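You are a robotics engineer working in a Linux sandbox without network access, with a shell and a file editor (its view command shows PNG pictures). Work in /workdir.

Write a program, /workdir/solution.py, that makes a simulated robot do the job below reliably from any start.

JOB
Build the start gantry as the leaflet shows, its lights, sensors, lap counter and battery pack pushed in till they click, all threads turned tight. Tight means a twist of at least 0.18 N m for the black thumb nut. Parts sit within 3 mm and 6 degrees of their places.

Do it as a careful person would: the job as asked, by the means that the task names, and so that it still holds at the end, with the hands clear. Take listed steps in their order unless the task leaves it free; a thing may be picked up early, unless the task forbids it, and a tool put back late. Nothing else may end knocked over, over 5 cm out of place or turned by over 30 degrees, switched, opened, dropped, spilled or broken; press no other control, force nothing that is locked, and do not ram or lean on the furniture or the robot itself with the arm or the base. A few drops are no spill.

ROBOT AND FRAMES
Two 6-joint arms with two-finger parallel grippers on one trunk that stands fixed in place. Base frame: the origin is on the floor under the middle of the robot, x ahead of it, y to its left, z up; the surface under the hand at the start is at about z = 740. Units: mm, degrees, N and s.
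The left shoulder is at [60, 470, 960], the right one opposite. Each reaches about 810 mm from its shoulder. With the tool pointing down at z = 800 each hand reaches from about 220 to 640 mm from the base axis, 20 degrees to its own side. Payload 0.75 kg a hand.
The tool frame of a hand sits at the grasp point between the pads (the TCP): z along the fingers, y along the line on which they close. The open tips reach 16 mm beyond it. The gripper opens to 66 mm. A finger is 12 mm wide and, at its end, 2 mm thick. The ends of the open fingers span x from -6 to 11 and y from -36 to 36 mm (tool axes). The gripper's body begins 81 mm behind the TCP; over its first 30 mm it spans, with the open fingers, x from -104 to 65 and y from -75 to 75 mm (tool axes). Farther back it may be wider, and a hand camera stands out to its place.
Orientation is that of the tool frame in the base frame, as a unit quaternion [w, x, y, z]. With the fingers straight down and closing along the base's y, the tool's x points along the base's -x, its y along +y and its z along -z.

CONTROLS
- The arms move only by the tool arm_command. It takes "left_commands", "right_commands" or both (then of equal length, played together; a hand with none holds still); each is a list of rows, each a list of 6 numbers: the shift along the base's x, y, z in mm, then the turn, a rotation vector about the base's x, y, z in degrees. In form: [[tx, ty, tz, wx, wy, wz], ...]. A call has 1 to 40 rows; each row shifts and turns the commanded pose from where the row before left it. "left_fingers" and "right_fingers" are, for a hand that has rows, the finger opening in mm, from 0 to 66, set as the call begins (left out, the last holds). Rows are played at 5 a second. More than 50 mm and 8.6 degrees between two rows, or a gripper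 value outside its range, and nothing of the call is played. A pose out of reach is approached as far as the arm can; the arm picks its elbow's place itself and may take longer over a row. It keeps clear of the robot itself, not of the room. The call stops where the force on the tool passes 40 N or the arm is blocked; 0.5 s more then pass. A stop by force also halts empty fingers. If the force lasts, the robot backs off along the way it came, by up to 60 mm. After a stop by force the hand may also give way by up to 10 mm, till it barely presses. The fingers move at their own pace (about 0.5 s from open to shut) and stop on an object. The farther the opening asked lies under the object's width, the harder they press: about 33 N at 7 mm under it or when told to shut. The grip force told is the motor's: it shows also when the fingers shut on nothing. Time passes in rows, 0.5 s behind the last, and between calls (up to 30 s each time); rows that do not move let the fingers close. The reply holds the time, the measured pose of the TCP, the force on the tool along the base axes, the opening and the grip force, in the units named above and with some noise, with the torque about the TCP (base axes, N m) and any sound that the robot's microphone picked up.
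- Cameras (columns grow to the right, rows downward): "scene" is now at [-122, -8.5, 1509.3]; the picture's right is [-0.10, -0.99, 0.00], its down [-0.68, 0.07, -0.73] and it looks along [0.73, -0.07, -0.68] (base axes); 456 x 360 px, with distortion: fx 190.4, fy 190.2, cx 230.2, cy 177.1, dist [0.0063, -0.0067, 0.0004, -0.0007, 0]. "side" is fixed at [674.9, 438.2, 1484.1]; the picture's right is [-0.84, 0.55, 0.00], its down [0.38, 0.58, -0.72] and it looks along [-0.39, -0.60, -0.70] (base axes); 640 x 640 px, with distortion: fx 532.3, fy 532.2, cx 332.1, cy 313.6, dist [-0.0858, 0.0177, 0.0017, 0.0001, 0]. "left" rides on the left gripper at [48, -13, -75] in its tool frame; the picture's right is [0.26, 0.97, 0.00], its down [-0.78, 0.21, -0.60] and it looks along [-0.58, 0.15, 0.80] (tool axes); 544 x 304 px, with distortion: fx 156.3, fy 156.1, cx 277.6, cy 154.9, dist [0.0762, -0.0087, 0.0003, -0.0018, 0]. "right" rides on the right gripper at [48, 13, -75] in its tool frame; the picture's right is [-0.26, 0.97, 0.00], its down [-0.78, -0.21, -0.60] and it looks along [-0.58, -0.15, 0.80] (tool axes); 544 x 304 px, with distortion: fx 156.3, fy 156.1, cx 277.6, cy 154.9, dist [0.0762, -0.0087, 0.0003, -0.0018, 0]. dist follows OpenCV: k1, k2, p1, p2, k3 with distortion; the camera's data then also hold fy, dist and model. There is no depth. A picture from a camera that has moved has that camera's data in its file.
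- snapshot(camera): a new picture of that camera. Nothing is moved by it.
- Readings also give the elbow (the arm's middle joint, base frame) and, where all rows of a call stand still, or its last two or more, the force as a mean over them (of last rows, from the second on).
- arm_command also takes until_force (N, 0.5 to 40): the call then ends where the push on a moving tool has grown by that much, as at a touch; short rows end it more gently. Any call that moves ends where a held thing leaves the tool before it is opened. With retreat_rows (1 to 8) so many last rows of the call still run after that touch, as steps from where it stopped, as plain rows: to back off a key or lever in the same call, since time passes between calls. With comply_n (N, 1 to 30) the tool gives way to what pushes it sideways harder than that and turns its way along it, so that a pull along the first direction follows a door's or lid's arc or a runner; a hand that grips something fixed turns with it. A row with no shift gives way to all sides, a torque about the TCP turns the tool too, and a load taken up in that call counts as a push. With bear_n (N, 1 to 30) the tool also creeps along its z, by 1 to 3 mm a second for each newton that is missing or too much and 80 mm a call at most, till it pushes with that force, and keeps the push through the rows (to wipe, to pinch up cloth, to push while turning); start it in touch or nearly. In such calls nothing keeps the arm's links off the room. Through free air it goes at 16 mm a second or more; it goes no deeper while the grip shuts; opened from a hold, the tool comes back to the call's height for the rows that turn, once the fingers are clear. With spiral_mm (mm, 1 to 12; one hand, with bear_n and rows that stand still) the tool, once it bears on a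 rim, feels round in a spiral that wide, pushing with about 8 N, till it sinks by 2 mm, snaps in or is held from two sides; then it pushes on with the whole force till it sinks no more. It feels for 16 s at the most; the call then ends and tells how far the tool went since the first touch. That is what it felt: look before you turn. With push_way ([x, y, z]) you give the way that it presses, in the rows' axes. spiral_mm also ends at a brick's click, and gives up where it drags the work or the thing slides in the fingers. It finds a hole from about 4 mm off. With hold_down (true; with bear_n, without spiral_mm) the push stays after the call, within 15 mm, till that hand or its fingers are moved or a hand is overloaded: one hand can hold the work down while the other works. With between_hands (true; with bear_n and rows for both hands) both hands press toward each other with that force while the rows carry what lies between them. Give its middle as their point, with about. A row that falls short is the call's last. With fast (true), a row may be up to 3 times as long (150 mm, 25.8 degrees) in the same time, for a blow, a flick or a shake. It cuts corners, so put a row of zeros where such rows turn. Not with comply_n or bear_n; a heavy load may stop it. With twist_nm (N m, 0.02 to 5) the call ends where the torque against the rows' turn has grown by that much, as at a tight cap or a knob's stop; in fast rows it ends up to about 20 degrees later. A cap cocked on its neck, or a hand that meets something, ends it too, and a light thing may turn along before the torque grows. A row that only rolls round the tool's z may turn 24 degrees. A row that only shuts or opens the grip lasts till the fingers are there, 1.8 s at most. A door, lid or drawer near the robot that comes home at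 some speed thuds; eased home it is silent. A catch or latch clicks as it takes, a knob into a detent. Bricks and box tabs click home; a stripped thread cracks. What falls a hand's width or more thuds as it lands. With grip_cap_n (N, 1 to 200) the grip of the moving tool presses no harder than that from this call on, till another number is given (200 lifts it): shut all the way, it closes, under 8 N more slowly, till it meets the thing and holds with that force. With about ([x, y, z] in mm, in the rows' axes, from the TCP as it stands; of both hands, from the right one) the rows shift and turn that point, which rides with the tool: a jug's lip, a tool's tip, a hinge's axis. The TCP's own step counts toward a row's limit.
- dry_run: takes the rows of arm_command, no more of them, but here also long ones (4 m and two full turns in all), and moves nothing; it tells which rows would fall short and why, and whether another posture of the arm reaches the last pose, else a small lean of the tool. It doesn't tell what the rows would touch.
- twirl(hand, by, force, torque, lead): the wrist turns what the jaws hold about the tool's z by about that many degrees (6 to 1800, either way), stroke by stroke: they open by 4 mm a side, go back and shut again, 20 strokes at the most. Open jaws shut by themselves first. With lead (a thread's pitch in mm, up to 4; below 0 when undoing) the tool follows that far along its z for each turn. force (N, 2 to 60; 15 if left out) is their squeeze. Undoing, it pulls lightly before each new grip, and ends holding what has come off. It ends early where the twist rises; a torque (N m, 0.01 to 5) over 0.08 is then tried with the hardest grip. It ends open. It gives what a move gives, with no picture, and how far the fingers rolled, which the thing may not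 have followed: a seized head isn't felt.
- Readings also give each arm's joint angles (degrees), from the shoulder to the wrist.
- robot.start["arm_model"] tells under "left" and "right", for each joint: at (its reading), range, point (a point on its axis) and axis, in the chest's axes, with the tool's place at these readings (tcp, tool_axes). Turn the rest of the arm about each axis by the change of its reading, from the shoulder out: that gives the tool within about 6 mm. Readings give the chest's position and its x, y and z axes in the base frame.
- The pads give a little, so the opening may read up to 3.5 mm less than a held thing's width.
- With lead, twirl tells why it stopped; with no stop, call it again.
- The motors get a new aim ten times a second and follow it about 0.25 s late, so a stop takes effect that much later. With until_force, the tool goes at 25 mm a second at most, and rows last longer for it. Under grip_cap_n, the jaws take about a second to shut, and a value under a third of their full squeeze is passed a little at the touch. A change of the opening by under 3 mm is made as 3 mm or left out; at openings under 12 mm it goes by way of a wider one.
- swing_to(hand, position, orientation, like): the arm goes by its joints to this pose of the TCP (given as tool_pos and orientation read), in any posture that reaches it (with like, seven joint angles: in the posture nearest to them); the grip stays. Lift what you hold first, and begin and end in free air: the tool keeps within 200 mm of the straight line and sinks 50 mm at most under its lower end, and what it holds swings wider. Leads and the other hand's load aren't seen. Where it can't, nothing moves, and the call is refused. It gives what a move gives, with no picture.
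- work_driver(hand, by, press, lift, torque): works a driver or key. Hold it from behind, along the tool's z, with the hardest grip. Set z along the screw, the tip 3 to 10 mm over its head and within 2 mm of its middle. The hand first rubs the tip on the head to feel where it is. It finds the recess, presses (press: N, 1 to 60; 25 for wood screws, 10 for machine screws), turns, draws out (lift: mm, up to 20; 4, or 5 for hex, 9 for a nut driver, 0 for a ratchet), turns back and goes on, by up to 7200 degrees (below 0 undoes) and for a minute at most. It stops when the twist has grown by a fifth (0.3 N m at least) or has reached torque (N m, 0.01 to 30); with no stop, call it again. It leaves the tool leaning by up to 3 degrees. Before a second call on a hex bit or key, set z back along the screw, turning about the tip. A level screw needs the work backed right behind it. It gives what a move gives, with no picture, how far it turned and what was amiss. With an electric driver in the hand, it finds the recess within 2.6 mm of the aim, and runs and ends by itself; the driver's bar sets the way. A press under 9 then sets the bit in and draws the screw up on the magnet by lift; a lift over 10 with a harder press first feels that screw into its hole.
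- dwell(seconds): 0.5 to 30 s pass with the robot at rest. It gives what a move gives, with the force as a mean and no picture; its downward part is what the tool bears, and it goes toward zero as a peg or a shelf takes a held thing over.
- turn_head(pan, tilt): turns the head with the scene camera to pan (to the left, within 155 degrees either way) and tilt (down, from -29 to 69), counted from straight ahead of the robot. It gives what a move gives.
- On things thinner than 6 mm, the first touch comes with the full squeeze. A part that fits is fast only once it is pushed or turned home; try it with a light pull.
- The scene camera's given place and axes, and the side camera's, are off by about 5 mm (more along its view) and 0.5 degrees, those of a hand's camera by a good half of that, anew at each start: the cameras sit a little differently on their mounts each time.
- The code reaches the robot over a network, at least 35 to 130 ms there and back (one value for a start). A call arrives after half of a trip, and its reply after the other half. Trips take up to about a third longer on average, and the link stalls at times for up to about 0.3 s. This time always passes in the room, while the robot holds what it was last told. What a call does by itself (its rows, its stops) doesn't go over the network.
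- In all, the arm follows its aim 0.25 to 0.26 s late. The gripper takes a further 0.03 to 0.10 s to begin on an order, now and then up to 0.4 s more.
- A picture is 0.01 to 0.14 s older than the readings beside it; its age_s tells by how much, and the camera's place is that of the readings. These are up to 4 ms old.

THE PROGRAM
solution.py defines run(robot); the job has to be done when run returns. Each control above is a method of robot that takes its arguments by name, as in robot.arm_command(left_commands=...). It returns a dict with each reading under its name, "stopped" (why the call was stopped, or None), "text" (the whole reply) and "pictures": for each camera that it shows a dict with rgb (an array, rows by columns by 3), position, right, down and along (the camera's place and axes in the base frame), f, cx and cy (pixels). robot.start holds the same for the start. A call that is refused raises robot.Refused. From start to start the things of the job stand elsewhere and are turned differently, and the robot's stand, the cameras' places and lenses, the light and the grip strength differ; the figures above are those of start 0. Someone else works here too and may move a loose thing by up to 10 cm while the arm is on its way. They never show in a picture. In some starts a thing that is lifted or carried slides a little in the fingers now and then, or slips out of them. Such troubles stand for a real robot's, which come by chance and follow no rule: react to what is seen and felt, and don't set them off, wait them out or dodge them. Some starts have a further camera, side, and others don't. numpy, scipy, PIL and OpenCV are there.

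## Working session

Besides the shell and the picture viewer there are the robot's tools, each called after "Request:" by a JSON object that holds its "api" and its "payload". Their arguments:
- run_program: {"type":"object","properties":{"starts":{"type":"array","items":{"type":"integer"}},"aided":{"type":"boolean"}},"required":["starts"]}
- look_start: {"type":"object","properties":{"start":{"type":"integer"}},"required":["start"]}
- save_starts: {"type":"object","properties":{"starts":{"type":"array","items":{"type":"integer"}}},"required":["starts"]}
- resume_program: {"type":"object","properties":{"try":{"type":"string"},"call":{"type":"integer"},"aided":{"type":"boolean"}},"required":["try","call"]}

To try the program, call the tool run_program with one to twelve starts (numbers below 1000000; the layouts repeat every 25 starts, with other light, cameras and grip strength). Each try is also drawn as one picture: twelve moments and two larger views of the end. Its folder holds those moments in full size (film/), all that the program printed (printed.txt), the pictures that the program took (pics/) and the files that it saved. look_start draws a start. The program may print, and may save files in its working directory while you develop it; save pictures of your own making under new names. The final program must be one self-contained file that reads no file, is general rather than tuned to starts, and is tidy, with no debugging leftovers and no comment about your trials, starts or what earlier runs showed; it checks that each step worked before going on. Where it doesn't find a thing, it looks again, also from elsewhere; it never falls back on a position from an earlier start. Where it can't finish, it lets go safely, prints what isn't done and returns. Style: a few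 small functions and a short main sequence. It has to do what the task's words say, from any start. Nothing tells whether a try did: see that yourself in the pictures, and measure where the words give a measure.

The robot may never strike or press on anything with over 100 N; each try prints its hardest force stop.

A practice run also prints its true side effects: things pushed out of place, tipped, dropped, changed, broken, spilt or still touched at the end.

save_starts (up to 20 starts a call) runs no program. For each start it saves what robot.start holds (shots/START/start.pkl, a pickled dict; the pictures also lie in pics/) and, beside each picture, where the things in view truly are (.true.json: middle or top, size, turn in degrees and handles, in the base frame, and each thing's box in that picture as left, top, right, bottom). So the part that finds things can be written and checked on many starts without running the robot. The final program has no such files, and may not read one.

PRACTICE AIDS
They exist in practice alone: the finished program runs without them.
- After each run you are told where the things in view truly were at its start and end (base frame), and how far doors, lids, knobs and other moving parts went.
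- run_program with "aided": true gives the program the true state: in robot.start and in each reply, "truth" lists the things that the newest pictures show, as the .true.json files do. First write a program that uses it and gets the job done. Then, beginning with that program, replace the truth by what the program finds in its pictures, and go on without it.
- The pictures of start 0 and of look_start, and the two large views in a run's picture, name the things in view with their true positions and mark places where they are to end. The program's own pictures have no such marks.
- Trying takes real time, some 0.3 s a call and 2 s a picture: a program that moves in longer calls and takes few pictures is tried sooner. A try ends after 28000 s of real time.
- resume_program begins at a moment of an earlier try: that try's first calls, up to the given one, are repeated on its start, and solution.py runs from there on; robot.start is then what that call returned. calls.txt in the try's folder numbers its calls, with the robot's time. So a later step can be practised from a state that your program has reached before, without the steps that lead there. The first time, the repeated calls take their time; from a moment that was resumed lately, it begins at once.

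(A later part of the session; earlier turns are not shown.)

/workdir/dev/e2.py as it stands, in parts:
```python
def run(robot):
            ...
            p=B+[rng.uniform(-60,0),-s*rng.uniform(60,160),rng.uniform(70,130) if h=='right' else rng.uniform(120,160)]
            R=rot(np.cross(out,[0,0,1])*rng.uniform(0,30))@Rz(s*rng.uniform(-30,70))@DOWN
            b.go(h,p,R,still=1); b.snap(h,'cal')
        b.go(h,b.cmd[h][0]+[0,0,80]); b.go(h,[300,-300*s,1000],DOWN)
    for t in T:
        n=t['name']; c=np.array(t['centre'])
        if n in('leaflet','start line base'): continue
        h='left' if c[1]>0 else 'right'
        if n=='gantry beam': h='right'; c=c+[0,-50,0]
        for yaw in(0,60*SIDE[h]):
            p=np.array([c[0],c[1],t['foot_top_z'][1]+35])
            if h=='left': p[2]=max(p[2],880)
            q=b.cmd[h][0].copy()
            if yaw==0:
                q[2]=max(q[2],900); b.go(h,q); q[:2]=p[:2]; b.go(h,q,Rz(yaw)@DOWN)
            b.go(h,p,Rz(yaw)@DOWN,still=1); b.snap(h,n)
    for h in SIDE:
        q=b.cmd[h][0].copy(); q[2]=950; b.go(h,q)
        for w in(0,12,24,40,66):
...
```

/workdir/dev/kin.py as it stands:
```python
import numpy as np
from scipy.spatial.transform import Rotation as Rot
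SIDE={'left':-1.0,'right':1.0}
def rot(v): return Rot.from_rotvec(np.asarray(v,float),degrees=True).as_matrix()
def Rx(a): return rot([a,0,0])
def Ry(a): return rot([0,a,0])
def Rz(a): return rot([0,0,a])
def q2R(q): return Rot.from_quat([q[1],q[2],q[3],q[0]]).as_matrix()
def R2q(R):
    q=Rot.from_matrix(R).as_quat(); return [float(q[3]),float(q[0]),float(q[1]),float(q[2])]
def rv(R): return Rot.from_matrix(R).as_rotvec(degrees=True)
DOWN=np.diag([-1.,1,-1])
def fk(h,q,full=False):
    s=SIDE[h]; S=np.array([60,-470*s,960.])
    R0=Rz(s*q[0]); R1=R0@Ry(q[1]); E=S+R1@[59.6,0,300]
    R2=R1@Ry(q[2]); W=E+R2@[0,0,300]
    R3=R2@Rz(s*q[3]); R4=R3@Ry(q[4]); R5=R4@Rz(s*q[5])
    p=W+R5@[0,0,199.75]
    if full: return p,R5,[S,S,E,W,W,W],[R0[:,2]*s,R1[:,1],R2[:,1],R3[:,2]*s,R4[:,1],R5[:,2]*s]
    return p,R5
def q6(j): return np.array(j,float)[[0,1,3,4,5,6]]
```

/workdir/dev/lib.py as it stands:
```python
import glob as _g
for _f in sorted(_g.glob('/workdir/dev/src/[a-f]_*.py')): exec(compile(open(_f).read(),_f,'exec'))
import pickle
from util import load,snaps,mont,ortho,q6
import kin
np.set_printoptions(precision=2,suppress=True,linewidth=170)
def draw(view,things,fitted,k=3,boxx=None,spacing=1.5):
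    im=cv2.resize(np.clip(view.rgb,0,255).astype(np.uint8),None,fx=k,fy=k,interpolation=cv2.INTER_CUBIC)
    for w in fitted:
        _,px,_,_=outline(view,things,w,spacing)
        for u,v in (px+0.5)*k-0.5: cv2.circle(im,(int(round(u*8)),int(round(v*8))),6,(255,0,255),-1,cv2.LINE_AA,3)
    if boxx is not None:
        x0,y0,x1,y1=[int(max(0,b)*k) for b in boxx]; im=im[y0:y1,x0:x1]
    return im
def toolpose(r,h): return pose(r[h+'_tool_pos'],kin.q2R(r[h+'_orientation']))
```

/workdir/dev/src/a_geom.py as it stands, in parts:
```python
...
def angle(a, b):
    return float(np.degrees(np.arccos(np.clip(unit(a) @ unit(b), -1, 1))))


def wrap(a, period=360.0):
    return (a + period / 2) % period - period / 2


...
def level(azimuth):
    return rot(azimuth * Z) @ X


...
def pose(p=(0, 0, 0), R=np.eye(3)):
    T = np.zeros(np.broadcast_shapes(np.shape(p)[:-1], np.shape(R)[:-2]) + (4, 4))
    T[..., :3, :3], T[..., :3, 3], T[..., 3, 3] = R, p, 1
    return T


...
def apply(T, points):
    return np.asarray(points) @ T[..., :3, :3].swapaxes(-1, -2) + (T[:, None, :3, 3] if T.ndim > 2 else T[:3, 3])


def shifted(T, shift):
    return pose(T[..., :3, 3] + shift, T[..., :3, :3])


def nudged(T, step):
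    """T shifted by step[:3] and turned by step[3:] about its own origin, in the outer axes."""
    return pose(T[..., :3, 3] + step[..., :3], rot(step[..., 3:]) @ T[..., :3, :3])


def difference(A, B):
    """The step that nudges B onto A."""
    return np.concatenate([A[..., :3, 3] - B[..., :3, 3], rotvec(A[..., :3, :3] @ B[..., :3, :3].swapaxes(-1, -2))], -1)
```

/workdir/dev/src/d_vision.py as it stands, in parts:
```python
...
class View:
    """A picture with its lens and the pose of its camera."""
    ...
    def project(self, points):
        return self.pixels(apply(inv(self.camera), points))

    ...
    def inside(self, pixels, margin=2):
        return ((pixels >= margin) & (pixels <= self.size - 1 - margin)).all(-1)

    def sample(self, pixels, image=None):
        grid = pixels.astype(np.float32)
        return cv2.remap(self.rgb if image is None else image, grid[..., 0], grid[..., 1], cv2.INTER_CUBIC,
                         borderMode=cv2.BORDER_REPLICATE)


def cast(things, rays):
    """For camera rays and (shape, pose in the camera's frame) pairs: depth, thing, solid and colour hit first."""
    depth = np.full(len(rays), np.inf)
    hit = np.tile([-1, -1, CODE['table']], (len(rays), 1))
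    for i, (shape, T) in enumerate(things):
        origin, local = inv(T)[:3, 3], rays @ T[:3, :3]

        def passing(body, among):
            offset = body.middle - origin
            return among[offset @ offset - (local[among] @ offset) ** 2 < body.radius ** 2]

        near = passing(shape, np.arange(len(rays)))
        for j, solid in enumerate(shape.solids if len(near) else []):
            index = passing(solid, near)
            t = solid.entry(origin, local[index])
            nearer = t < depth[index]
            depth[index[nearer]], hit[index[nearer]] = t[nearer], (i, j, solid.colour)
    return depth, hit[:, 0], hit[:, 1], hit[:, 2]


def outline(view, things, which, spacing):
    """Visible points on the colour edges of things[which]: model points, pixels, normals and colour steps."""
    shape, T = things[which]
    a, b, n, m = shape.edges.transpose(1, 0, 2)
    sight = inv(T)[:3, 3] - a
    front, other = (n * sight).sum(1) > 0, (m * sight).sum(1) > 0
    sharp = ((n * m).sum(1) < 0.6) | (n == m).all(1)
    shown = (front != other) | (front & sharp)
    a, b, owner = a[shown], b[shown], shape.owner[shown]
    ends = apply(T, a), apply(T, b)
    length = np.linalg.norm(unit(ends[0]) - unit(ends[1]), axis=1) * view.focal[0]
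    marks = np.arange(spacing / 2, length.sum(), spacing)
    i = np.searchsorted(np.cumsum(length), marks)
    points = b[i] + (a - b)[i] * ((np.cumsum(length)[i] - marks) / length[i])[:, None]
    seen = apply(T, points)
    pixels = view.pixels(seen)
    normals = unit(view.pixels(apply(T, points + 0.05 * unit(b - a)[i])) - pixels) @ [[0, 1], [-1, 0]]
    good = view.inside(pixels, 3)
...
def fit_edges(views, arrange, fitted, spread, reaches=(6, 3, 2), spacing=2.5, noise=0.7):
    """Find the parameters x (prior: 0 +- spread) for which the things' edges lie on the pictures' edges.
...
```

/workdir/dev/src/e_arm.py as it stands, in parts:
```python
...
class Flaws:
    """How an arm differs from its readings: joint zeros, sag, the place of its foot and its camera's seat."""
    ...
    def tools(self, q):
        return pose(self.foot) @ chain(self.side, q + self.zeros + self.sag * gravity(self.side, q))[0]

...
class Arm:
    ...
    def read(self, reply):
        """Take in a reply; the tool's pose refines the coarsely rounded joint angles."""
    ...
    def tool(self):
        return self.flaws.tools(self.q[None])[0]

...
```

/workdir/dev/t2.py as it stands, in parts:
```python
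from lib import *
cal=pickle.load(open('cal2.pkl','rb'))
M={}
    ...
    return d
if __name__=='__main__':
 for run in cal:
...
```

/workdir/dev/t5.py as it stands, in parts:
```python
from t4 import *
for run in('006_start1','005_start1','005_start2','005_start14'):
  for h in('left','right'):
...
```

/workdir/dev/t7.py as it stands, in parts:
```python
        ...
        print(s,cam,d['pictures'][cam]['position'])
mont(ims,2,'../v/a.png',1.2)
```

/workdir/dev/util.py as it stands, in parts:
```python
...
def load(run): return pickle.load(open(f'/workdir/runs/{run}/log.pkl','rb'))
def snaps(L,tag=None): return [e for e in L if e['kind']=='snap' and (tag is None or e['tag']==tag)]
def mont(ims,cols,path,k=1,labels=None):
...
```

```bash
cd /workdir/dev; cat > src/b_shapes.py <<'E'


# ---------------------------------------------------------------- shapes
# Every thing is a list of convex solids of one colour each.

# name: typical red, green and blue; hue and its tolerance; the ranges of saturation and of brightness
COLOURS = dict(table=((118, 148, 118), 120, 40, (0.11, 0.42), (45, 400)),
               mirror=((105, 125, 105), 0, 200, (-1, 2), (-99, 400)),
               plate=((82, 82, 82), 0, 200, (-1, 0.17), (50, 135)),
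               white=((215, 213, 195), 20, 200, (-1, 0.17), (140, 400)),
               steel=((165, 160, 145), 30, 50, (-1, 0.33), (75, 400)),
               black=((32, 32, 32), 0, 200, (-1, 0.45), (-99, 72)),
               pit=((35, 32, 28), 0, 200, (-1, 2), (-99, 85)),
               hand=((25, 25, 22), 0, 200, (-1, 2), (-99, 50)),
               red=((165, 42, 33), 2, 12, (0.45, 2), (35, 400)),
               orange=((205, 100, 30), 22, 10, (0.69, 2), (50, 400)),
               wood=((160, 112, 62), 30, 12, (0.35, 0.7), (40, 400)),
               yellow=((200, 165, 35), 48, 10, (0.5, 2), (50, 400)),
               green=((38, 135, 58), 133, 25, (0.46, 2), (30, 400)),
               blue=((42, 80, 150), 218, 22, (0.35, 2), (35, 400)),
               purple=((85, 42, 115), 275, 30, (0.28, 2), (25, 400)))
CODE = {name: i for i, name in enumerate(COLOURS)}
PALETTE = np.array([entry[0] for entry in COLOURS.values()], float)


class Solid:
    """A convex body. With `face` it is a print on a surface that looks that way."""

    def __init__(self, points, colour, face=None, traced=True):
        points = np.asarray(points, float)
        if face is not None:
            points = np.vstack([points, points - 0.02 * np.asarray(face)])
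        hull = ConvexHull(points)
        planes = hull.equations
        self.points, self.colour, self.flat = points[hull.vertices], CODE[colour], face is not None
        self.planes = planes[np.unique(planes.round(4) + 0.0, axis=0, return_index=True)[1]]
        self.middle = (points.min(0) + points.max(0)) / 2
        self.radius = np.linalg.norm(points - self.middle, axis=1).max()
        self.facets = np.concatenate([points[hull.simplices], planes[:, None, :3]], 1)
        self.edges = []
        for i, neighbours in enumerate(hull.neighbors if traced else []):
            for k, j in enumerate(neighbours):
                n, m = planes[i, :3], planes[j, :3]
                if i < j and n @ m < 0.9999 and (face is None or max(n @ face, m @ face) > 0.99):
                    ends = points[np.delete(hull.simplices[i], k)]
                    self.edges.append(np.vstack([ends, n, m] if face is None else [ends, face, face]))

    def height(self, points):
        """About how far points lie outside the solid."""
        return (points @ self.planes[:, :3].T + self.planes[:, 3]).max(-1)

    def entry(self, origin, rays):
        """How far each unit ray goes till it enters the solid."""
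        slope = rays @ self.planes[:, :3].T
        t = -(self.planes[:, :3] @ origin + self.planes[:, 3]) / np.where(slope == 0, 1e-12, slope)
        first, last = np.where(slope < 0, t, 0).max(1), np.where(slope >= 0, t, np.inf).min(1)
        return np.where((first <= last) & (last > 0), first, np.inf)


class Shape:
    def __init__(self, *solids, dots=500):
        self.solids = solids
        self.edges = np.array([e for s in solids for e in s.edges]).reshape(-1, 4, 3)
        self.owner = np.array([i for i, s in enumerate(solids) for _ in s.edges], int)
        self.points = np.vstack([s.points for s in solids])
        self.middle = (self.points.min(0) + self.points.max(0)) / 2
        self.radius = np.linalg.norm(self.points - self.middle, axis=1).max()
        self.scatter(dots)

    def scatter(self, count):
        """Spread dots evenly over the outer surface, each with its normal and colour."""
        a, b, c, normals = np.vstack([s.facets for s in self.solids]).transpose(1, 0, 2)
        owners = np.array([i for i, s in enumerate(self.solids) for _ in s.facets])
        areas = np.linalg.norm(np.cross(b - a, c - a), axis=1) / 2
        self.dot_area, k = areas.sum() / count, np.arange(count) + 0.5
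        i = np.searchsorted(np.cumsum(areas), k * self.dot_area)
        u, v = np.sqrt((np.cumsum(areas)[i] - k * self.dot_area) / areas[i])[:, None], (k * 0.618034 % 1)[:, None]
        dots = a[i] + u * ((b - a)[i] + v * (c - b)[i])
        lifted = dots + np.multiply.outer([0.05, 0.1, 0.15, 0.2], normals[i]) - 0.01 * normals[i]
        bare = np.all([(s.height(lifted) > 0).all(0) | (owners[i] == j) for j, s in enumerate(self.solids)], 0)
        self.dots, self.normals = dots[bare], normals[i][bare]
        self.colours = np.array([s.colour for s in self.solids])[owners[i][bare]]


def box(xs, ys, zs, colour, **options):
    return Solid([(x, y, z) for x in np.atleast_1d(xs) for y in np.atleast_1d(ys) for z in np.atleast_1d(zs)],
                 colour, **options)


def lathe(profile, colour, x=0.0, y=0.0, **options):
    turns = np.radians(np.arange(7.5, 360, 15))
    return Solid([(x + 1.005 * r * np.cos(a), y + 1.005 * r * np.sin(a), z) for r, z in profile for a in turns],
                 colour, **options)


def span(middle, width):
    return middle - width / 2, middle + width / 2
E
cat > src/c_models.py <<'E'


# ---------------------------------------------------------------- the things
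# A thing's frame lies at the middle of its foot, with the axes that it has in the finished gantry.

TABLE, PLATE = 740.0, 5.5


def base_shape():
    solids = [box(span(0, 110), span(0, 350), (0, PLATE), 'plate'),
              box((9.8, 39.8), span(0, 240), PLATE + 0.05, 'black', face=Z),
              box(span(-32.8, 22.5), span(137.1, 53), (PLATE, 16.2), 'black'),
              box(span(-33, 26.1), span(-148.5, 35.1), (PLATE, 21.3), 'black')]
    solids += [box(span(14.8 + 10 * i, 10.3), span(115 - 10 * j, 10.3), PLATE + 0.1, 'white', face=Z)
               for i in range(3) for j in range(24) if (i + j) % 2 == 0]
    solids += [box((-54.1, 2.5), span(y, 3.3), PLATE + 0.05, 'white', face=Z) for y in (-108.3, 0, 108.3)]
    for y in (-150.2, 150.2):
        solids += [box(span(24, 32.9), span(y, 32.9), (PLATE, 26), 'red'),
                   box(span(24, 22.8), span(y, 22.8), 26.05, 'pit', face=Z)]
    return Shape(*solids, dots=2500)


def post_shape():
    grooves = [Solid(box(11.05, span(0, 3.5), (25, 78), 'pit', face=X).points @ rot(a * Z).T, 'pit', face=level(a))
               for a in (0, 90, 180, 270)]
    return Shape(box(span(0, 22), span(0, 22), (0, 82), 'mirror'), box(span(0, 22), span(0, 22), 82.05, 'steel', face=Z),
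                 lathe([(3, 82), (3, 106)], 'steel'), *grooves, dots=900)


def beam_shape():
    rings = [(80, 'blue', 12.5, 6.5), (37, 'red', 9, 3.3), (0, 'yellow', 9, 3.3), (-37, 'green', 9, 3.3),
             (-80, 'blue', 12.5, 6.5)]
    return Shape(box(span(0, 32), span(0, 332), (0, 16), 'white'),
                 *[lathe([(outer, 16.05)], colour, y=y, face=Z) for y, colour, outer, _ in rings],
                 *[lathe([(inner, 16.1)], 'pit', y=y, face=Z) for y, _, _, inner in rings],
                 *[lathe([(3.3, 16.1)], 'pit', y=y, face=Z) for y in (-150, 150)], dots=1500)


def light_shape(colour):
    dome = [(11, 22)] + [(11 * np.cos(a), 34 + 10 * np.sin(a)) for a in np.radians([0, 20, 40, 60, 78])]
    return Shape(lathe([(1.2, 0), (3, 3), (3, 14)], 'steel'), lathe([(12, 14), (12, 22)], 'black'), lathe(dome, colour))


def finger_shape(side):
    tip = [(-0.2, 0, 16.1), (-0.2, 1.2, 16.1), (10.1, 0, 16), (10.1, 1.2, 16), (21.1, 4.4, -36), (21.1, 21.2, -36),
           (-23.9, 6, -55), (-23.9, 20, -55)]
    root = [(x, y, z) for x, z in [(21.1, -36), (25, -45), (30, -50), (32.5, -56), (30, -62), (-8, -62), (-8, -55)]
            for y in (7, 24)]
    return Shape(Solid(np.multiply(tip, [1, side, 1]), 'hand'), Solid(np.multiply(root, [1, side, 1]), 'hand', traced=False))


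BASE, POST, BEAM = base_shape(), post_shape(), beam_shape()
LIGHTS = {colour: light_shape(colour) for colour in ('red', 'yellow', 'green')}
NUT = Shape(lathe([(13, 0), (13, 14.5)], 'black'))
SENSOR = Shape(lathe([(4.5, 0), (6, 1.5), (6, 20)], 'black'), lathe([(10, 20), (10, 34), (8.8, 36.8), (6, 38)], 'blue'))
COUNTER = Shape(box(span(0, 8), span(0, 36), (0, 12), 'black'), box(span(0, 18), span(0, 54), (12, 46), 'orange'),
                box(-9.05, span(0, 44), (18, 41), 'pit', face=-X))
BATTERY = Shape(box(span(0, 17.5), span(0, 26), (0, 48), 'purple'), box(-8.8, span(0, 22), (18, 45), 'yellow', face=-X))
HOLDER = Shape(box((-135, -45), (-345, -205), (0, 24), 'wood'), box((-45, 15), (-345, -205), (0, 4), 'wood'))
FINGERS = {side: finger_shape(side) for side in (-1, 1)}
E
python - <<'E'
s=open('/workdir/dev/src/d_vision.py').read()
s=s.replace('''                         borderMode=cv2.BORDER_REPLICATE)
''','''                         borderMode=cv2.BORDER_REPLICATE)

    def balance(self, table):
        """Take out the colour cast, so that the points `table` have the table's colour, and class the pixels."""
        pixels = self.project(table)
        seen = self.sample(pixels[self.inside(pixels)][None])[0]
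        seen = seen[(seen[:, 1] > 1.04 * np.maximum(seen[:, 0], seen[:, 2])) & (seen[:, 1] > 60)]
        if len(seen) > 10:
            self.rgb *= (PALETTE[CODE['table']] / np.median(seen, 0)).astype(np.float32)
        hue, saturation, brightness = cv2.split(cv2.cvtColor(cv2.GaussianBlur(self.rgb, (0, 0), 0.6), cv2.COLOR_RGB2HSV))

        def within(values, low, high, softness):
            return np.clip(np.minimum(values - low, high - values) / softness + 0.5, 0, 1)

        self.likeness = np.array([np.maximum(within(wrap(hue - middle), -width, width, 6), saturation < 0.06)
                                  * within(saturation, *rich, 0.08) * within(brightness, *bright, 24)
                                  for _, middle, width, rich, bright in COLOURS.values()], np.float32)
        self.explain([])

    def explain(self, things):
        """Rate each pixel for each colour from -1 to 1; with 0 where known things hide it or account for it."""
        self.evidence = 2 * self.likeness - 1
        self.evidence[CODE['mirror']] = np.minimum(self.evidence[CODE['table']], 0) / 3
        for shape, T in things:
            masks = {}
            for solid in shape.solids:
                pixels = self.pixels(apply(T, solid.points))
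                if (pixels > -1e4).all():
                    mask = masks.setdefault(solid.colour, np.zeros(self.rgb.shape[:2], np.uint8))
                    cv2.fillConvexPoly(mask, cv2.convexHull(pixels.round().astype(np.int32)), 1)
            for colour, mask in masks.items():
                mask = cv2.dilate(mask, np.ones((3, 3), np.uint8)) > 0
                alike = np.linalg.norm(PALETTE - PALETTE[colour], axis=1) < 100
                for c in np.flatnonzero(alike):
                    self.evidence[c, mask] = np.minimum(self.evidence[c, mask], 0)
                if colour == CODE['hand']:
                    self.evidence[:, mask] = 0

    def blobs(self, colour, least=6):
        """The middles and sizes of the unexplained patches of a colour."""
        _, _, stats, middles = cv2.connectedComponentsWithStats(np.uint8(self.evidence[CODE[colour]] > 0))
        large = stats[1:, cv2.CC_STAT_AREA] >= least
        return middles[1:][large], stats[1:, cv2.CC_STAT_AREA][large]


def match(shape, poses, views):
    """For each pose: the evidence for the shape's colours where it would appear, and how much of it was seen."""
    score, seen = np.zeros((2, len(poses)))
    for view in views:
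        T = (inv(view.camera) @ poses).astype(np.float32)
        points = apply(T, shape.dots.astype(np.float32))
        facing = -np.einsum('nmk,nmk->nm', shape.normals.astype(np.float32) @ T[:, :3, :3].swapaxes(1, 2), points)
        n, m = np.nonzero(facing > 0)
        points = points[n, m]
        pixels = view.pixels(points)
        areas = shape.dot_area * view.focal[0] ** 2 * facing[n, m] / np.linalg.norm(points, axis=1) ** 3
        u, v = np.clip(pixels + 0.5, 0, view.size - 1).astype(int).T
        values = view.evidence[shape.colours[m], v, u] * view.inside(pixels, 0)
        score += np.bincount(n, areas * values, len(poses))
        seen += np.bincount(n, areas * np.abs(values), len(poses))
    return score, seen


def climb(shape, poses, views, spread, rounds=9, brood=24):
    """Improve each pose by random steps about the shape's middle, of shrinking size. Returns the best first."""
    centre, rng = pose(shape.middle), np.random.default_rng(0)
    poses = poses @ centre
    for size in np.geomspace(1, 0.15, rounds):
        steps = rng.normal(size=(len(poses), brood, 6)) * size * np.asarray(spread)
        steps[:, 0] = 0
        trials = nudged(np.repeat(poses, brood, 0), steps.reshape(-1, 6))
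        scores = match(shape, trials @ inv(centre), views)[0].reshape(-1, brood)
        poses = trials.reshape(-1, brood, 4, 4)[np.arange(len(poses)), scores.argmax(1)]
    return poses[np.argsort(-scores.max(1))] @ inv(centre)
''')
open('/workdir/dev/src/d_vision.py','w').write(s)
E
cat > t9.py <<'E'
from lib import *
import time
GRID=np.array([(x,y,0) for x in np.arange(-230,80,12) for y in np.arange(-550,420,12)],float)
def fit_flaws(name,S):
    q=np.array([s[0] for s in S]);C=np.array([s[1] for s in S]);W=np.array([s[2] for s in S])
    def f(x):
        F=Flaws(name,x*Flaws.SPREAD)
        return np.r_[(W@difference(F.tools(q)@F.mount,C)[...,None]).ravel(),x]
    r=least_squares(f,np.zeros(21),loss='soft_l1',f_scale=2);return Flaws(name,r.x*Flaws.SPREAD),np.sqrt(np.mean(r.fun**2))
class Fake: pass
def reading(h,r):
    f=Fake();f.start=r;return Arm(f,h)
def fingers(M,w): return [(FINGERS[s],inv(M)@pose([0,s*(w+1)/2,0])) for s in(-1,1)]
RUNS={'005_start1':(1,435,-65),'005_start2':(2,435,-65),'005_start14':(14,485,-65)}
def prepared(run):
    cal=pickle.load(open('cal2.pkl','rb'))[run];L=load(run);B=pose([*RUNS[run][1:],740]);F={}
    for h in SIDES:
        S=[(reading(h,e['r']).q,c[1],np.linalg.cholesky(np.linalg.inv(c[2]+np.diag([.15,.15,.15,.04,.04,.04])**2)).T) for e,c in zip(snaps(L,'cal'),cal) if c[0]==h]
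        F[h],chi=fit_flaws(h,S)
    out=[]
    for e in snaps(L):
        if e['cam']=='scene': continue
        h=e['cam'];a=reading(h,e['r']);a.flaws=F[h];v=View(e['pic'],a.tool@F[h].mount);v.balance(apply(B,GRID))
        v.occ=fingers(F[h].mount,a.width);v.tag=e['tag'];v.arm=a
        v.explain(v.occ+[(BASE,inv(v.camera)@B)]);out.append(v)
    return out,B
def resting(shape,R,xy,z=740):
    T=pose(R=R);P=apply(T,shape.points);m=apply(T,shape.middle[None])[:,0]
    return pose(np.c_[xy[0]-m[:,0],xy[1]-m[:,1],z-P[...,2].min(1)],R)
import json
def truth(s):
    import glob
    T={}
    for f in glob.glob(f'../shots/{s}/pics/*.true.json'):
        d=json.load(open(f));d=d if isinstance(d,list) else d.get('things',d)
        for t in d: T[(t['name'],tuple(t['centre']))]=t
    return list(T.values())
SH={'gantry post':(POST,[0]),'black thumb nut':(NUT,[0]),'lane sensor':(SENSOR,[90]),'red start light':(LIGHTS['red'],[94]),'yellow start light':(LIGHTS['yellow'],[94]),'green start light':(LIGHTS['green'],[94]),'lap counter':(COUNTER,[0,90,-90]),'battery pack':(BATTERY,[90,-90]),'gantry beam':(BEAM,[0])}
if __name__=='__main__':
  ims=[];res=[]
  for run in RUNS:
    V,B=prepared(run)
    for t in truth(RUNS[run][0]):
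        if t['name'] not in SH: continue
        sh,tl=SH[t['name']];c=np.array(t['centre'])
        vs=[v for v in V if v.tag==t['name'] and (np.linalg.norm(v.arm.tool[:2,3]-c[:2])<30 or sh is BEAM)]
        if not vs: continue
        t0=time.time()
        R=np.array([rot(a*Z)@rot(b*Y) for a in range(0,360,15) for b in tl]);P=resting(sh,R,c+[2,-2,0],max(740,t['foot_top_z'][0]))
        P=P[np.argsort(-match(sh,P,vs)[0])[:8]]
        P=climb(sh,P,vs,[4,4,1,1,1,10])[0];t1=time.time()
        M=pose(sh.middle)
        arr=lambda x:[[(sh,inv(v.camera)@nudged(P@M,x)@inv(M))]+v.occ for v in vs]
        x,cov,n=fit_edges(vs,arr,[0],[3,3,3,6,6,6],reaches=(3,2,2),spacing=2)
        T=nudged(P@M,x)@inv(M);s,a=match(sh,T[None],vs)
        print(run,t['name'].ljust(20),apply(T,sh.middle)-c,'tilt %.1f'%angle(T[:3,2],Z),x,n[0],'%.0f %.2f'%(s[0],s[0]/a[0]),'%.2f %.2f'%(t1-t0,time.time()-t1))
        res.append((run,t['name'],T,[V.index(v) for v in vs]))
        if sh is not BEAM:
          for v,th in zip(vs[:1],arr(x)):
            u=v.project(apply(T,sh.middle));ims.append(draw(v,th,[0],4,(u[0]-32,u[1]-32,u[0]+32,u[1]+32),spacing=2.5))
  mont(ims,8,'../v/a.png');pickle.dump(res,open('found.pkl','wb'))
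E
python t9.py
```

```text
005_start1 gantry beam          [-1.24 -2.38  2.9 ] tilt 1.7 [-2.2   0.19  1.9   0.83 -1.15 -0.28] [749.     0.42] 4081 0.29 0.75 0.09
005_start1 gantry post          [ 0.27  1.16 -2.44] tilt 0.4 [ 0.76  0.93  0.09 -0.12  1.24 10.47] [167.     0.89] -799 -0.66 0.36 0.05
005_start1 gantry post          [ 0.65  1.37 -2.52] tilt 0.5 [ 2.88  0.65 -2.35 -0.93  0.69 11.23] [171.     0.88] -890 -0.71 0.36 0.05
005_start1 black thumb nut      [ 2.67  1.11 -3.98] tilt 11.0 [ 0.19  0.67 -0.47  0.84 -8.18  0.65] [73.    0.95] 429 0.82 0.32 0.05
005_start1 black thumb nut      [ 1.92  0.84 -3.52] tilt 10.2 [ 0.93  0.29  0.1   1.85 -8.2   0.64] [82.    0.99] 483 0.89 0.32 0.06
005_start1 lane sensor          [-0.98 -1.26 -3.79] tilt 96.9 [ 1.13  0.37 -4.81 -6.31 -3.65 -0.97] [149.     0.53] 1392 0.87 0.32 0.07
005_start1 lane sensor          [-1.66 -0.97 -2.38] tilt 95.4 [ 0.14 -0.07 -1.71  4.31 -2.57  0.27] [149.     0.77] 1392 0.86 0.28 0.06
005_start1 red start light      [-0.64 -1.41 -2.47] tilt 95.3 [-0.14  0.08 -2.13  2.21  0.35  2.29] [194.     0.76] 1362 0.75 0.20 0.05
005_start1 yellow start light   [-0.18 -1.44 -1.92] tilt 95.3 [ 0.99  1.28 -3.18 -2.05 -2.25 -2.18] [209.     0.68] 1448 0.80 0.19 0.05
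005_start1 green start light    [-0.64  0.12 -2.6 ] tilt 94.3 [-0.56 -0.53 -1.69 -3.32  0.68  0.37] [193.     0.63] 1359 0.73 0.19 0.04
005_start1 lap counter          [ 1.13 -0.22 -4.24] tilt 3.6 [ 0.7   1.28 -1.88  3.19 -1.76 -3.21] [291.     0.48] 2035 0.59 0.19 0.07
005_start1 battery pack         [-1.41 -0.36 -0.02] tilt 87.1 [-2.16 -0.48  3.73 -2.66  0.42 -2.17] [336.     0.73] 2237 0.56 0.20 0.05
005_start2 gantry beam          [-0.97 -2.43  2.84] tilt 1.9 [-2.11  0.28  2.17  0.83 -0.35  0.91] [790.     0.53] 6668 0.42 0.90 0.13
005_start2 gantry post          [-0.45  0.85 -3.08] tilt 0.9 [ 1.17  1.95 -1.71 -0.9  -0.06 10.87] [158.     0.88] -592 -0.56 0.47 0.07
005_start2 gantry post          [-0.02  1.38 -4.58] tilt 1.5 [ 0.21  0.75 -3.23  0.11  3.9   1.98] [150.     0.86] -697 -0.65 0.38 0.05
005_start2 black thumb nut      [ 1.97  0.88 -1.13] tilt 11.1 [ 0.41  0.2  -0.65 -0.46 -9.55  1.2 ] [72.    0.96] 516 0.95 0.31 0.05
005_start2 black thumb nut      [ 1.47  0.44 -3.23] tilt 9.4 [ 1.36  0.1  -2.81 -3.01 -7.08 -0.04] [77.  1.] 437 0.88 0.36 0.05
005_start2 lane sensor          [ 0.6  -1.85 -2.21] tilt 95.4 [ 0.21 -0.18 -0.29  5.93  5.11  2.9 ] [161.     0.81] 1403 0.86 0.32 0.08
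005_start2 lane sensor          [ 0.66 -0.2  -2.12] tilt 91.7 [-0.38  0.17 -1.3   1.78  3.27 -3.3 ] [144.     0.48] 1239 0.79 0.29 0.05
005_start2 red start light      [-0.68  0.52 -1.09] tilt 94.5 [ 0.96  1.16 -2.54  0.35  4.11 -3.67] [216.     0.82] 1236 0.68 0.23 0.05
005_start2 yellow start light   [ 0.59 -0.8  -2.16] tilt 93.3 [-0.55 -0.75  0.13  1.46  1.55 -2.08] [190.     0.66] 1357 0.73 0.20 0.06
005_start2 green start light    [-0.54 -1.18 -1.26] tilt 95.1 [-0.54 -0.41  1.21 -0.76  3.71 -4.2 ] [200.     0.79] 1271 0.68 0.23 0.05
005_start2 lap counter          [ 0.66 -0.67 -3.75] tilt 1.2 [-1.07 -0.56 -1.22 -0.01  0.59  2.05] [187.     0.48] 2074 0.56 0.21 0.08
005_start2 battery pack         [29.15 -5.34 -3.28] tilt 89.3 [-0.65 -0.27 -0.38 -1.26 -0.24  2.81] [284.   0.] -3130 -1.00 0.28 0.07
005_start14 gantry beam          [ 0.25 -3.02 -1.1 ] tilt 2.6 [-0.78  1.75 -1.61 -1.62 -0.9   0.32] [962.     0.57] 8675 0.54 0.60 0.08
005_start14 lane sensor          [-0.56 -0.56 -1.79] tilt 94.8 [-0.69  0.49 -1.24 -1.53 -4.4  -0.57] [159.     0.66] 1485 0.87 0.20 0.04
005_start14 lane sensor          [ 1.49 -1.27 -0.23] tilt 91.8 [ 0.44 -0.76 -0.01  3.11  2.25 -1.64] [158.    0.6] 1427 0.81 0.22 0.04
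005_start14 red start light      [ 0.12 -0.28 -1.07] tilt 95.1 [ 0.92 -1.38  0.15  0.36  2.84  2.34] [202.     0.65] 1213 0.67 0.19 0.04
005_start14 yellow start light   [ 0.68  0.13 -0.17] tilt 96.3 [ 0.02  0.45  0.61  0.87  0.89 -0.25] [212.     0.67] 1547 0.80 0.18 0.04
005_start14 green start light    [-0.04 -0.88 -2.43] tilt 95.7 [ 0.48  0.35 -0.37  0.69  1.39 -1.59] [202.     0.72] 1400 0.77 0.19 0.04
005_start14 lap counter          [ 1.24 -1.66 -2.  ] tilt 77.4 [-0.26  1.66 -2.49 11.02  3.25  3.14] [311.     0.56] 5361 0.77 0.19 0.05
005_start14 battery pack         [ 0.17 -2.13  1.49] tilt 84.0 [-1.68 -2.19  3.56 -6.54 -0.94 -2.14] [318.     0.71] 1938 0.44 0.22 0.05
```

View /workdir/v/a.png

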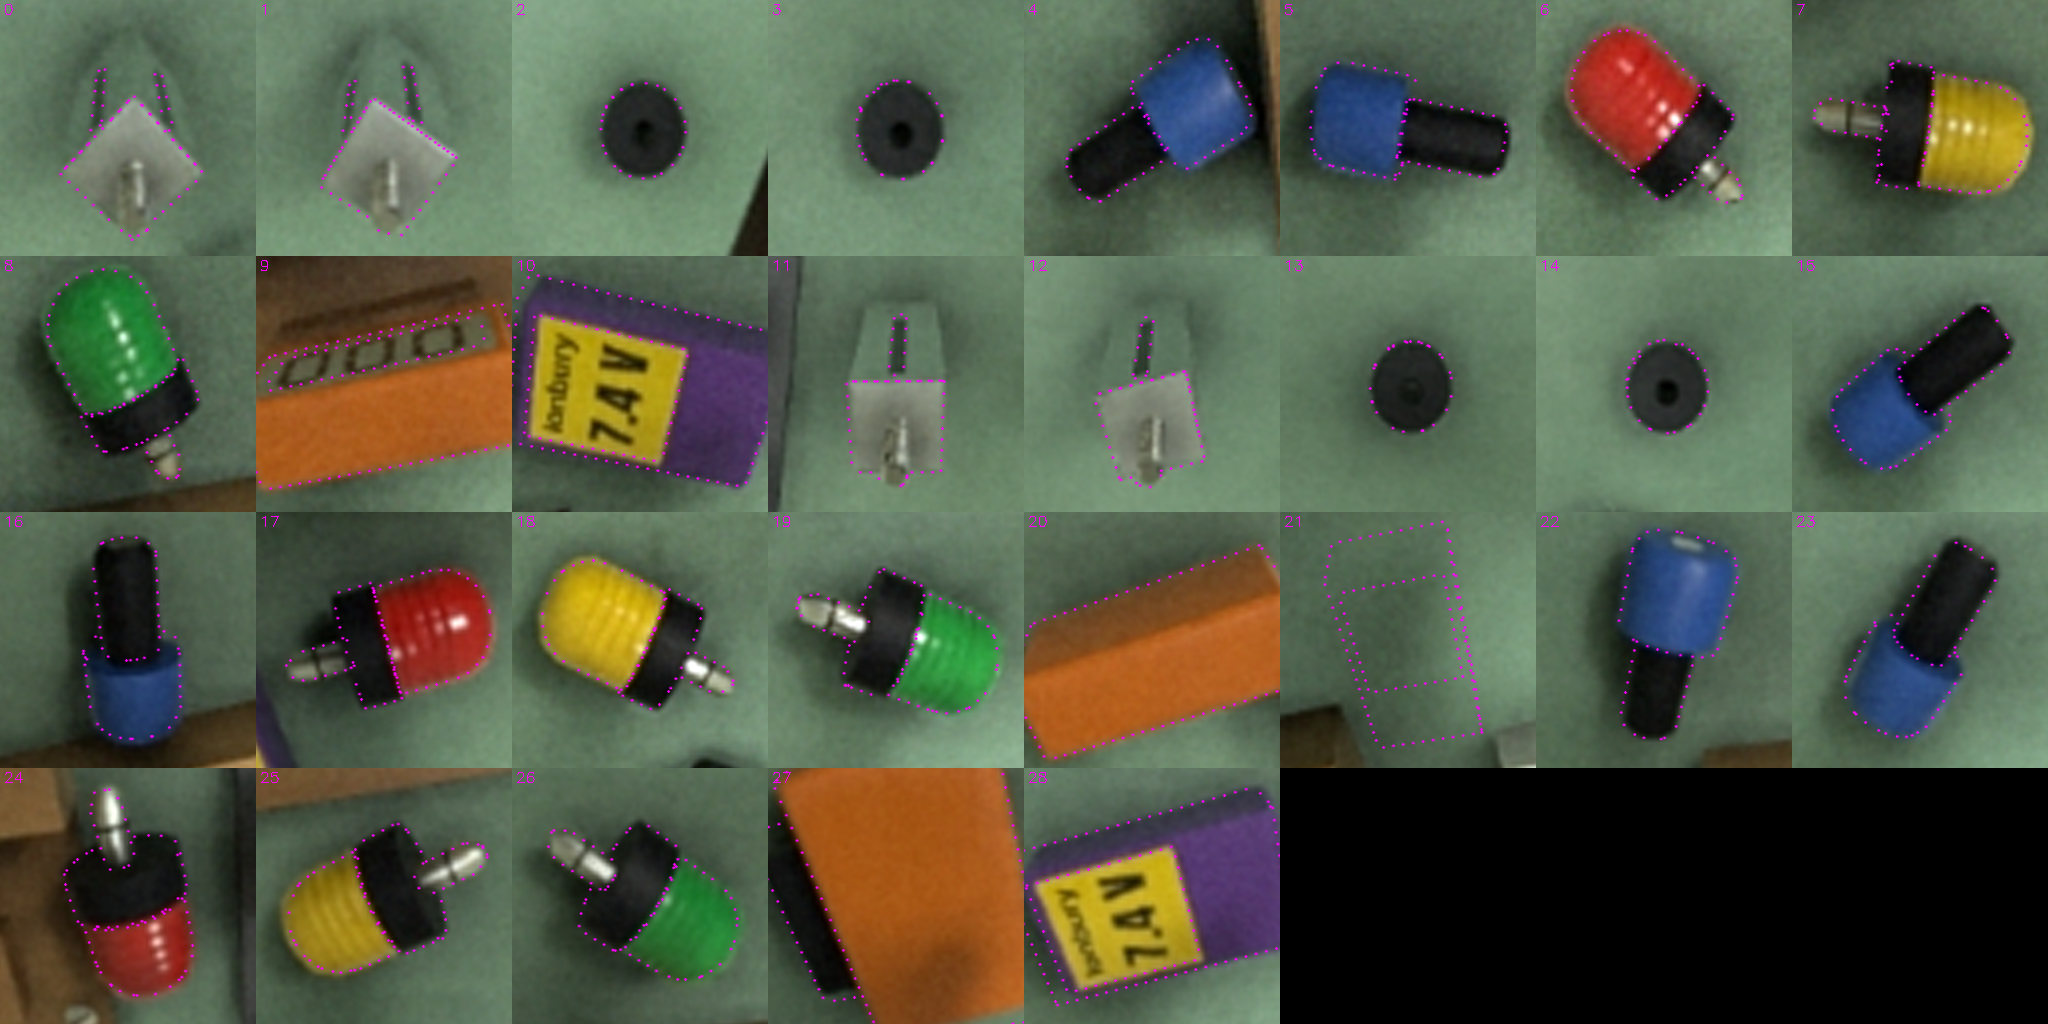

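```bash
cd /workdir/dev; cat > t10.py <<'E'
from t9 import *
ROUGH=Shape(*[s for s in BASE.solids if not(s.flat and s.middle[0]>5 and abs(s.middle[1])<125)],box((9.8,39.8),span(0,240),PLATE+0.05,'mirror',face=Z),dots=1500)
def sight(v,B,cams):
    P=v.camera@inv(cams)@B
    P=P[np.argsort(-match(ROUGH,P,[v])[0])[:5]]
    P=climb(ROUGH,P,[v],[8,8,8,2,2,3],rounds=12,brood=20)[0]
    C=B@inv(P)@v.camera
    arr=lambda x:[[(BASE,inv(nudged(C,x))@B)]+v.occ]
    x,cov,n=fit_edges([v],arr,[0],[8,8,8,4,4,4],reaches=(6,4,2,2),spacing=3)
    return nudged(C,x),cov,n[0],C
if __name__=='__main__':
  rng=np.random.default_rng(0)
  for run in RUNS:
    cal=pickle.load(open('cal2.pkl','rb'))[run];L=load(run);B=pose([*RUNS[run][1:],740]);B0=shifted(B,[6,-6,0])
    for e,c in list(zip(snaps(L,'cal'),cal))[::3]:
        h=e['cam'];a=reading(h,e['r']);v=View(e['pic'],a.tool@a.flaws.mount);t=time.time();v.balance(apply(B,GRID));v.occ=fingers(a.flaws.mount,66);v.explain(v.occ)
        cams=np.array([F.tools(a.q[None])[0]@F.mount for F in [Flaws(h,rng.normal(size=21)*Flaws.SPREAD) for _ in range(150)]])
        C,cov,n,C0=sight(v,B0,cams)
        print(run,h,difference(inv(B0)@C0,inv(B)@c[1]),difference(inv(B0)@C,inv(B)@c[1]),n,'%.1f'%(time.time()-t))
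E
python t10.py
```

```text
005_start1 left [-6.74 -1.67 -2.9   0.38 -1.91 -0.52] [-0.57 -0.14 -0.2   0.02 -0.14  0.03] [557.     0.91] 0.5
005_start1 left [ 3.22 14.32 -1.84 -3.71  0.87 -1.33] [ 0.08  0.54 -0.12 -0.15  0.02 -0.01] [322.     0.92] 0.4
005_start1 left [ -1.46 -19.53  21.66   3.76   2.43   2.27] [-0.14 -0.17  0.12  0.03 -0.01  0.02] [463.    0.9] 0.4
005_start1 left [-6.78 -5.48  0.82  1.12 -1.34  0.5 ] [-0.48 -0.15 -0.15  0.02 -0.12  0.01] [609.    0.9] 0.5
005_start1 left [-17.99  -2.48   1.35   1.32  -5.05  -0.05] [-0.4   0.22 -0.39 -0.08 -0.15 -0.02] [334.     0.84] 0.5
005_start1 left [-7.58 -5.12  2.14  1.24 -1.64  1.05] [-0.27 -0.02 -0.18 -0.02 -0.08  0.02] [377.    0.9] 0.5
005_start1 right [ 1.16  1.55  4.16 -0.4   1.32 -0.14] [-0.05  0.02  0.01 -0.01 -0.02  0.  ] [550.     0.85] 0.4
005_start1 right [ 2.71 -2.72 -3.62  1.3   0.57  0.07] [-0.03 -0.02 -0.05  0.   -0.02  0.01] [404.    0.9] 0.5
005_start1 right [ 1.35 -1.4   2.43  0.96  1.2  -1.36] [-0.05 -0.12 -0.12  0.03 -0.03  0.02] [480.     0.93] 0.6
005_start1 right [-13.69   2.01 -10.25  -0.3   -4.6   -0.11] [-0.09  0.02 -0.06 -0.   -0.03  0.  ] [588.     0.91] 0.7
005_start1 right [-6.18 -3.51 -0.51  1.18 -1.62  0.63] [-0.06 -0.03 -0.01  0.01 -0.02 -0.  ] [530.     0.97] 0.5
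005_start2 left [-15.08  -0.62  -2.9    0.34  -3.47  -0.42] [-0.66 -0.01 -0.24 -0.   -0.16 -0.  ] [545.     0.92] 0.5
005_start2 left [ -8.85 -17.59  -7.32   3.73  -2.7    2.17] [-1.37 -0.06 -0.65  0.02 -0.36 -0.02] [335.     0.93] 0.4
005_start2 left [ 1.84 -9.77 10.73  1.89  1.75  1.16] [-0.44 -0.17  0.21  0.04 -0.06  0.04] [464.     0.89] 0.5
005_start2 left [-4.89  1.56 -2.72 -0.42 -1.43 -0.51] [-0.32  0.1  -0.07 -0.02 -0.08 -0.01] [660.    0.9] 0.5
005_start2 left [-2.55  2.63  2.01 -0.24 -0.37 -0.48] [-0.32  0.24 -0.17 -0.07 -0.08  0.02] [331.     0.87] 0.5
005_start2 left [-7.56  0.29  2.47 -0.59 -1.06  1.53] [-0.41 -0.01 -0.15 -0.   -0.12  0.01] [376.     0.88] 0.5
005_start2 right [ 2.02 -1.87  1.02  0.64  0.89  0.28] [-0.12 -0.03  0.02 -0.   -0.03  0.01] [542.     0.91] 0.5
005_start2 right [-5.04  0.3  -3.92  0.04 -1.48 -0.2 ] [-0.19 -0.08 -0.16  0.03 -0.08  0.01] [404.     0.94] 0.5
005_start2 right [-13.97   4.85  -2.46  -1.1   -3.24  -0.85] [-0.27 -0.15 -0.13  0.04 -0.09  0.01] [472.     0.96] 0.5
005_start2 right [-2.91 -1.16 -3.93  0.5  -1.34  0.29] [-0.23  0.02 -0.07 -0.01 -0.08 -0.  ] [569.     0.92] 0.5
005_start2 right [-7.56  0.44 -4.42 -0.3  -2.9  -0.27] [-0.17 -0.01  0.05  0.   -0.05  0.  ] [531.     0.96] 0.6
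005_start14 left [-7.93 -5.18  1.5   1.49 -1.6  -0.02] [-0.02  0.02 -0.07 -0.01 -0.02 -0.  ] [514.     0.92] 0.5
005_start14 left [-1.1  -4.99  3.77  1.1   0.21  0.38] [ 0.02  0.05 -0.03 -0.01 -0.01 -0.02] [550.     0.92] 0.5
005_start14 left [-16.08  -4.89  -1.46   1.03  -4.05  -0.33] [-0.16  0.01 -0.06 -0.01 -0.05 -0.  ] [490.     0.91] 0.5
005_start14 left [-9.78 -6.03 -1.62  0.86 -2.3   0.67] [-0.26  0.05 -0.14 -0.02 -0.08 -0.01] [487.     0.94] 0.5
005_start14 left [-10.08  -8.53  -5.44   1.11  -2.91   0.62] [-0.24  0.08 -0.23 -0.01 -0.09 -0.02] [427.     0.93] 0.5
005_start14 left [-8.33  1.   -1.73  0.14 -2.2  -0.76] [ 0.13  0.1  -0.13 -0.04  0.02  0.01] [522.    0.9] 0.5
005_start14 right [-6.4   1.04 -9.6   0.28 -3.8   0.06] [-0.21 -0.05 -0.23  0.02 -0.1   0.01] [547.     0.85] 0.4
005_start14 right [ -8.67  -0.62 -14.95   0.9   -4.13   0.07] [-0.6  -0.11 -0.54  0.03 -0.22  0.02] [371.     0.91] 0.4
005_start14 right [ -6.85  -3.32 -10.14   0.85  -3.69   0.59] [-0.15 -0.04 -0.08  0.01 -0.06  0.01] [484.     0.94] 0.5
005_start14 right [-3.58  3.51 -2.32 -1.07 -1.    0.01] [-0.22 -0.08 -0.06  0.02 -0.06 -0.  ] [505.     0.91] 0.5
005_start14 right [-7.8   0.96 -4.78  0.27 -2.56 -0.69] [-0.34  0.06 -0.01 -0.02 -0.09 -0.02] [572.     0.92] 0.5
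```

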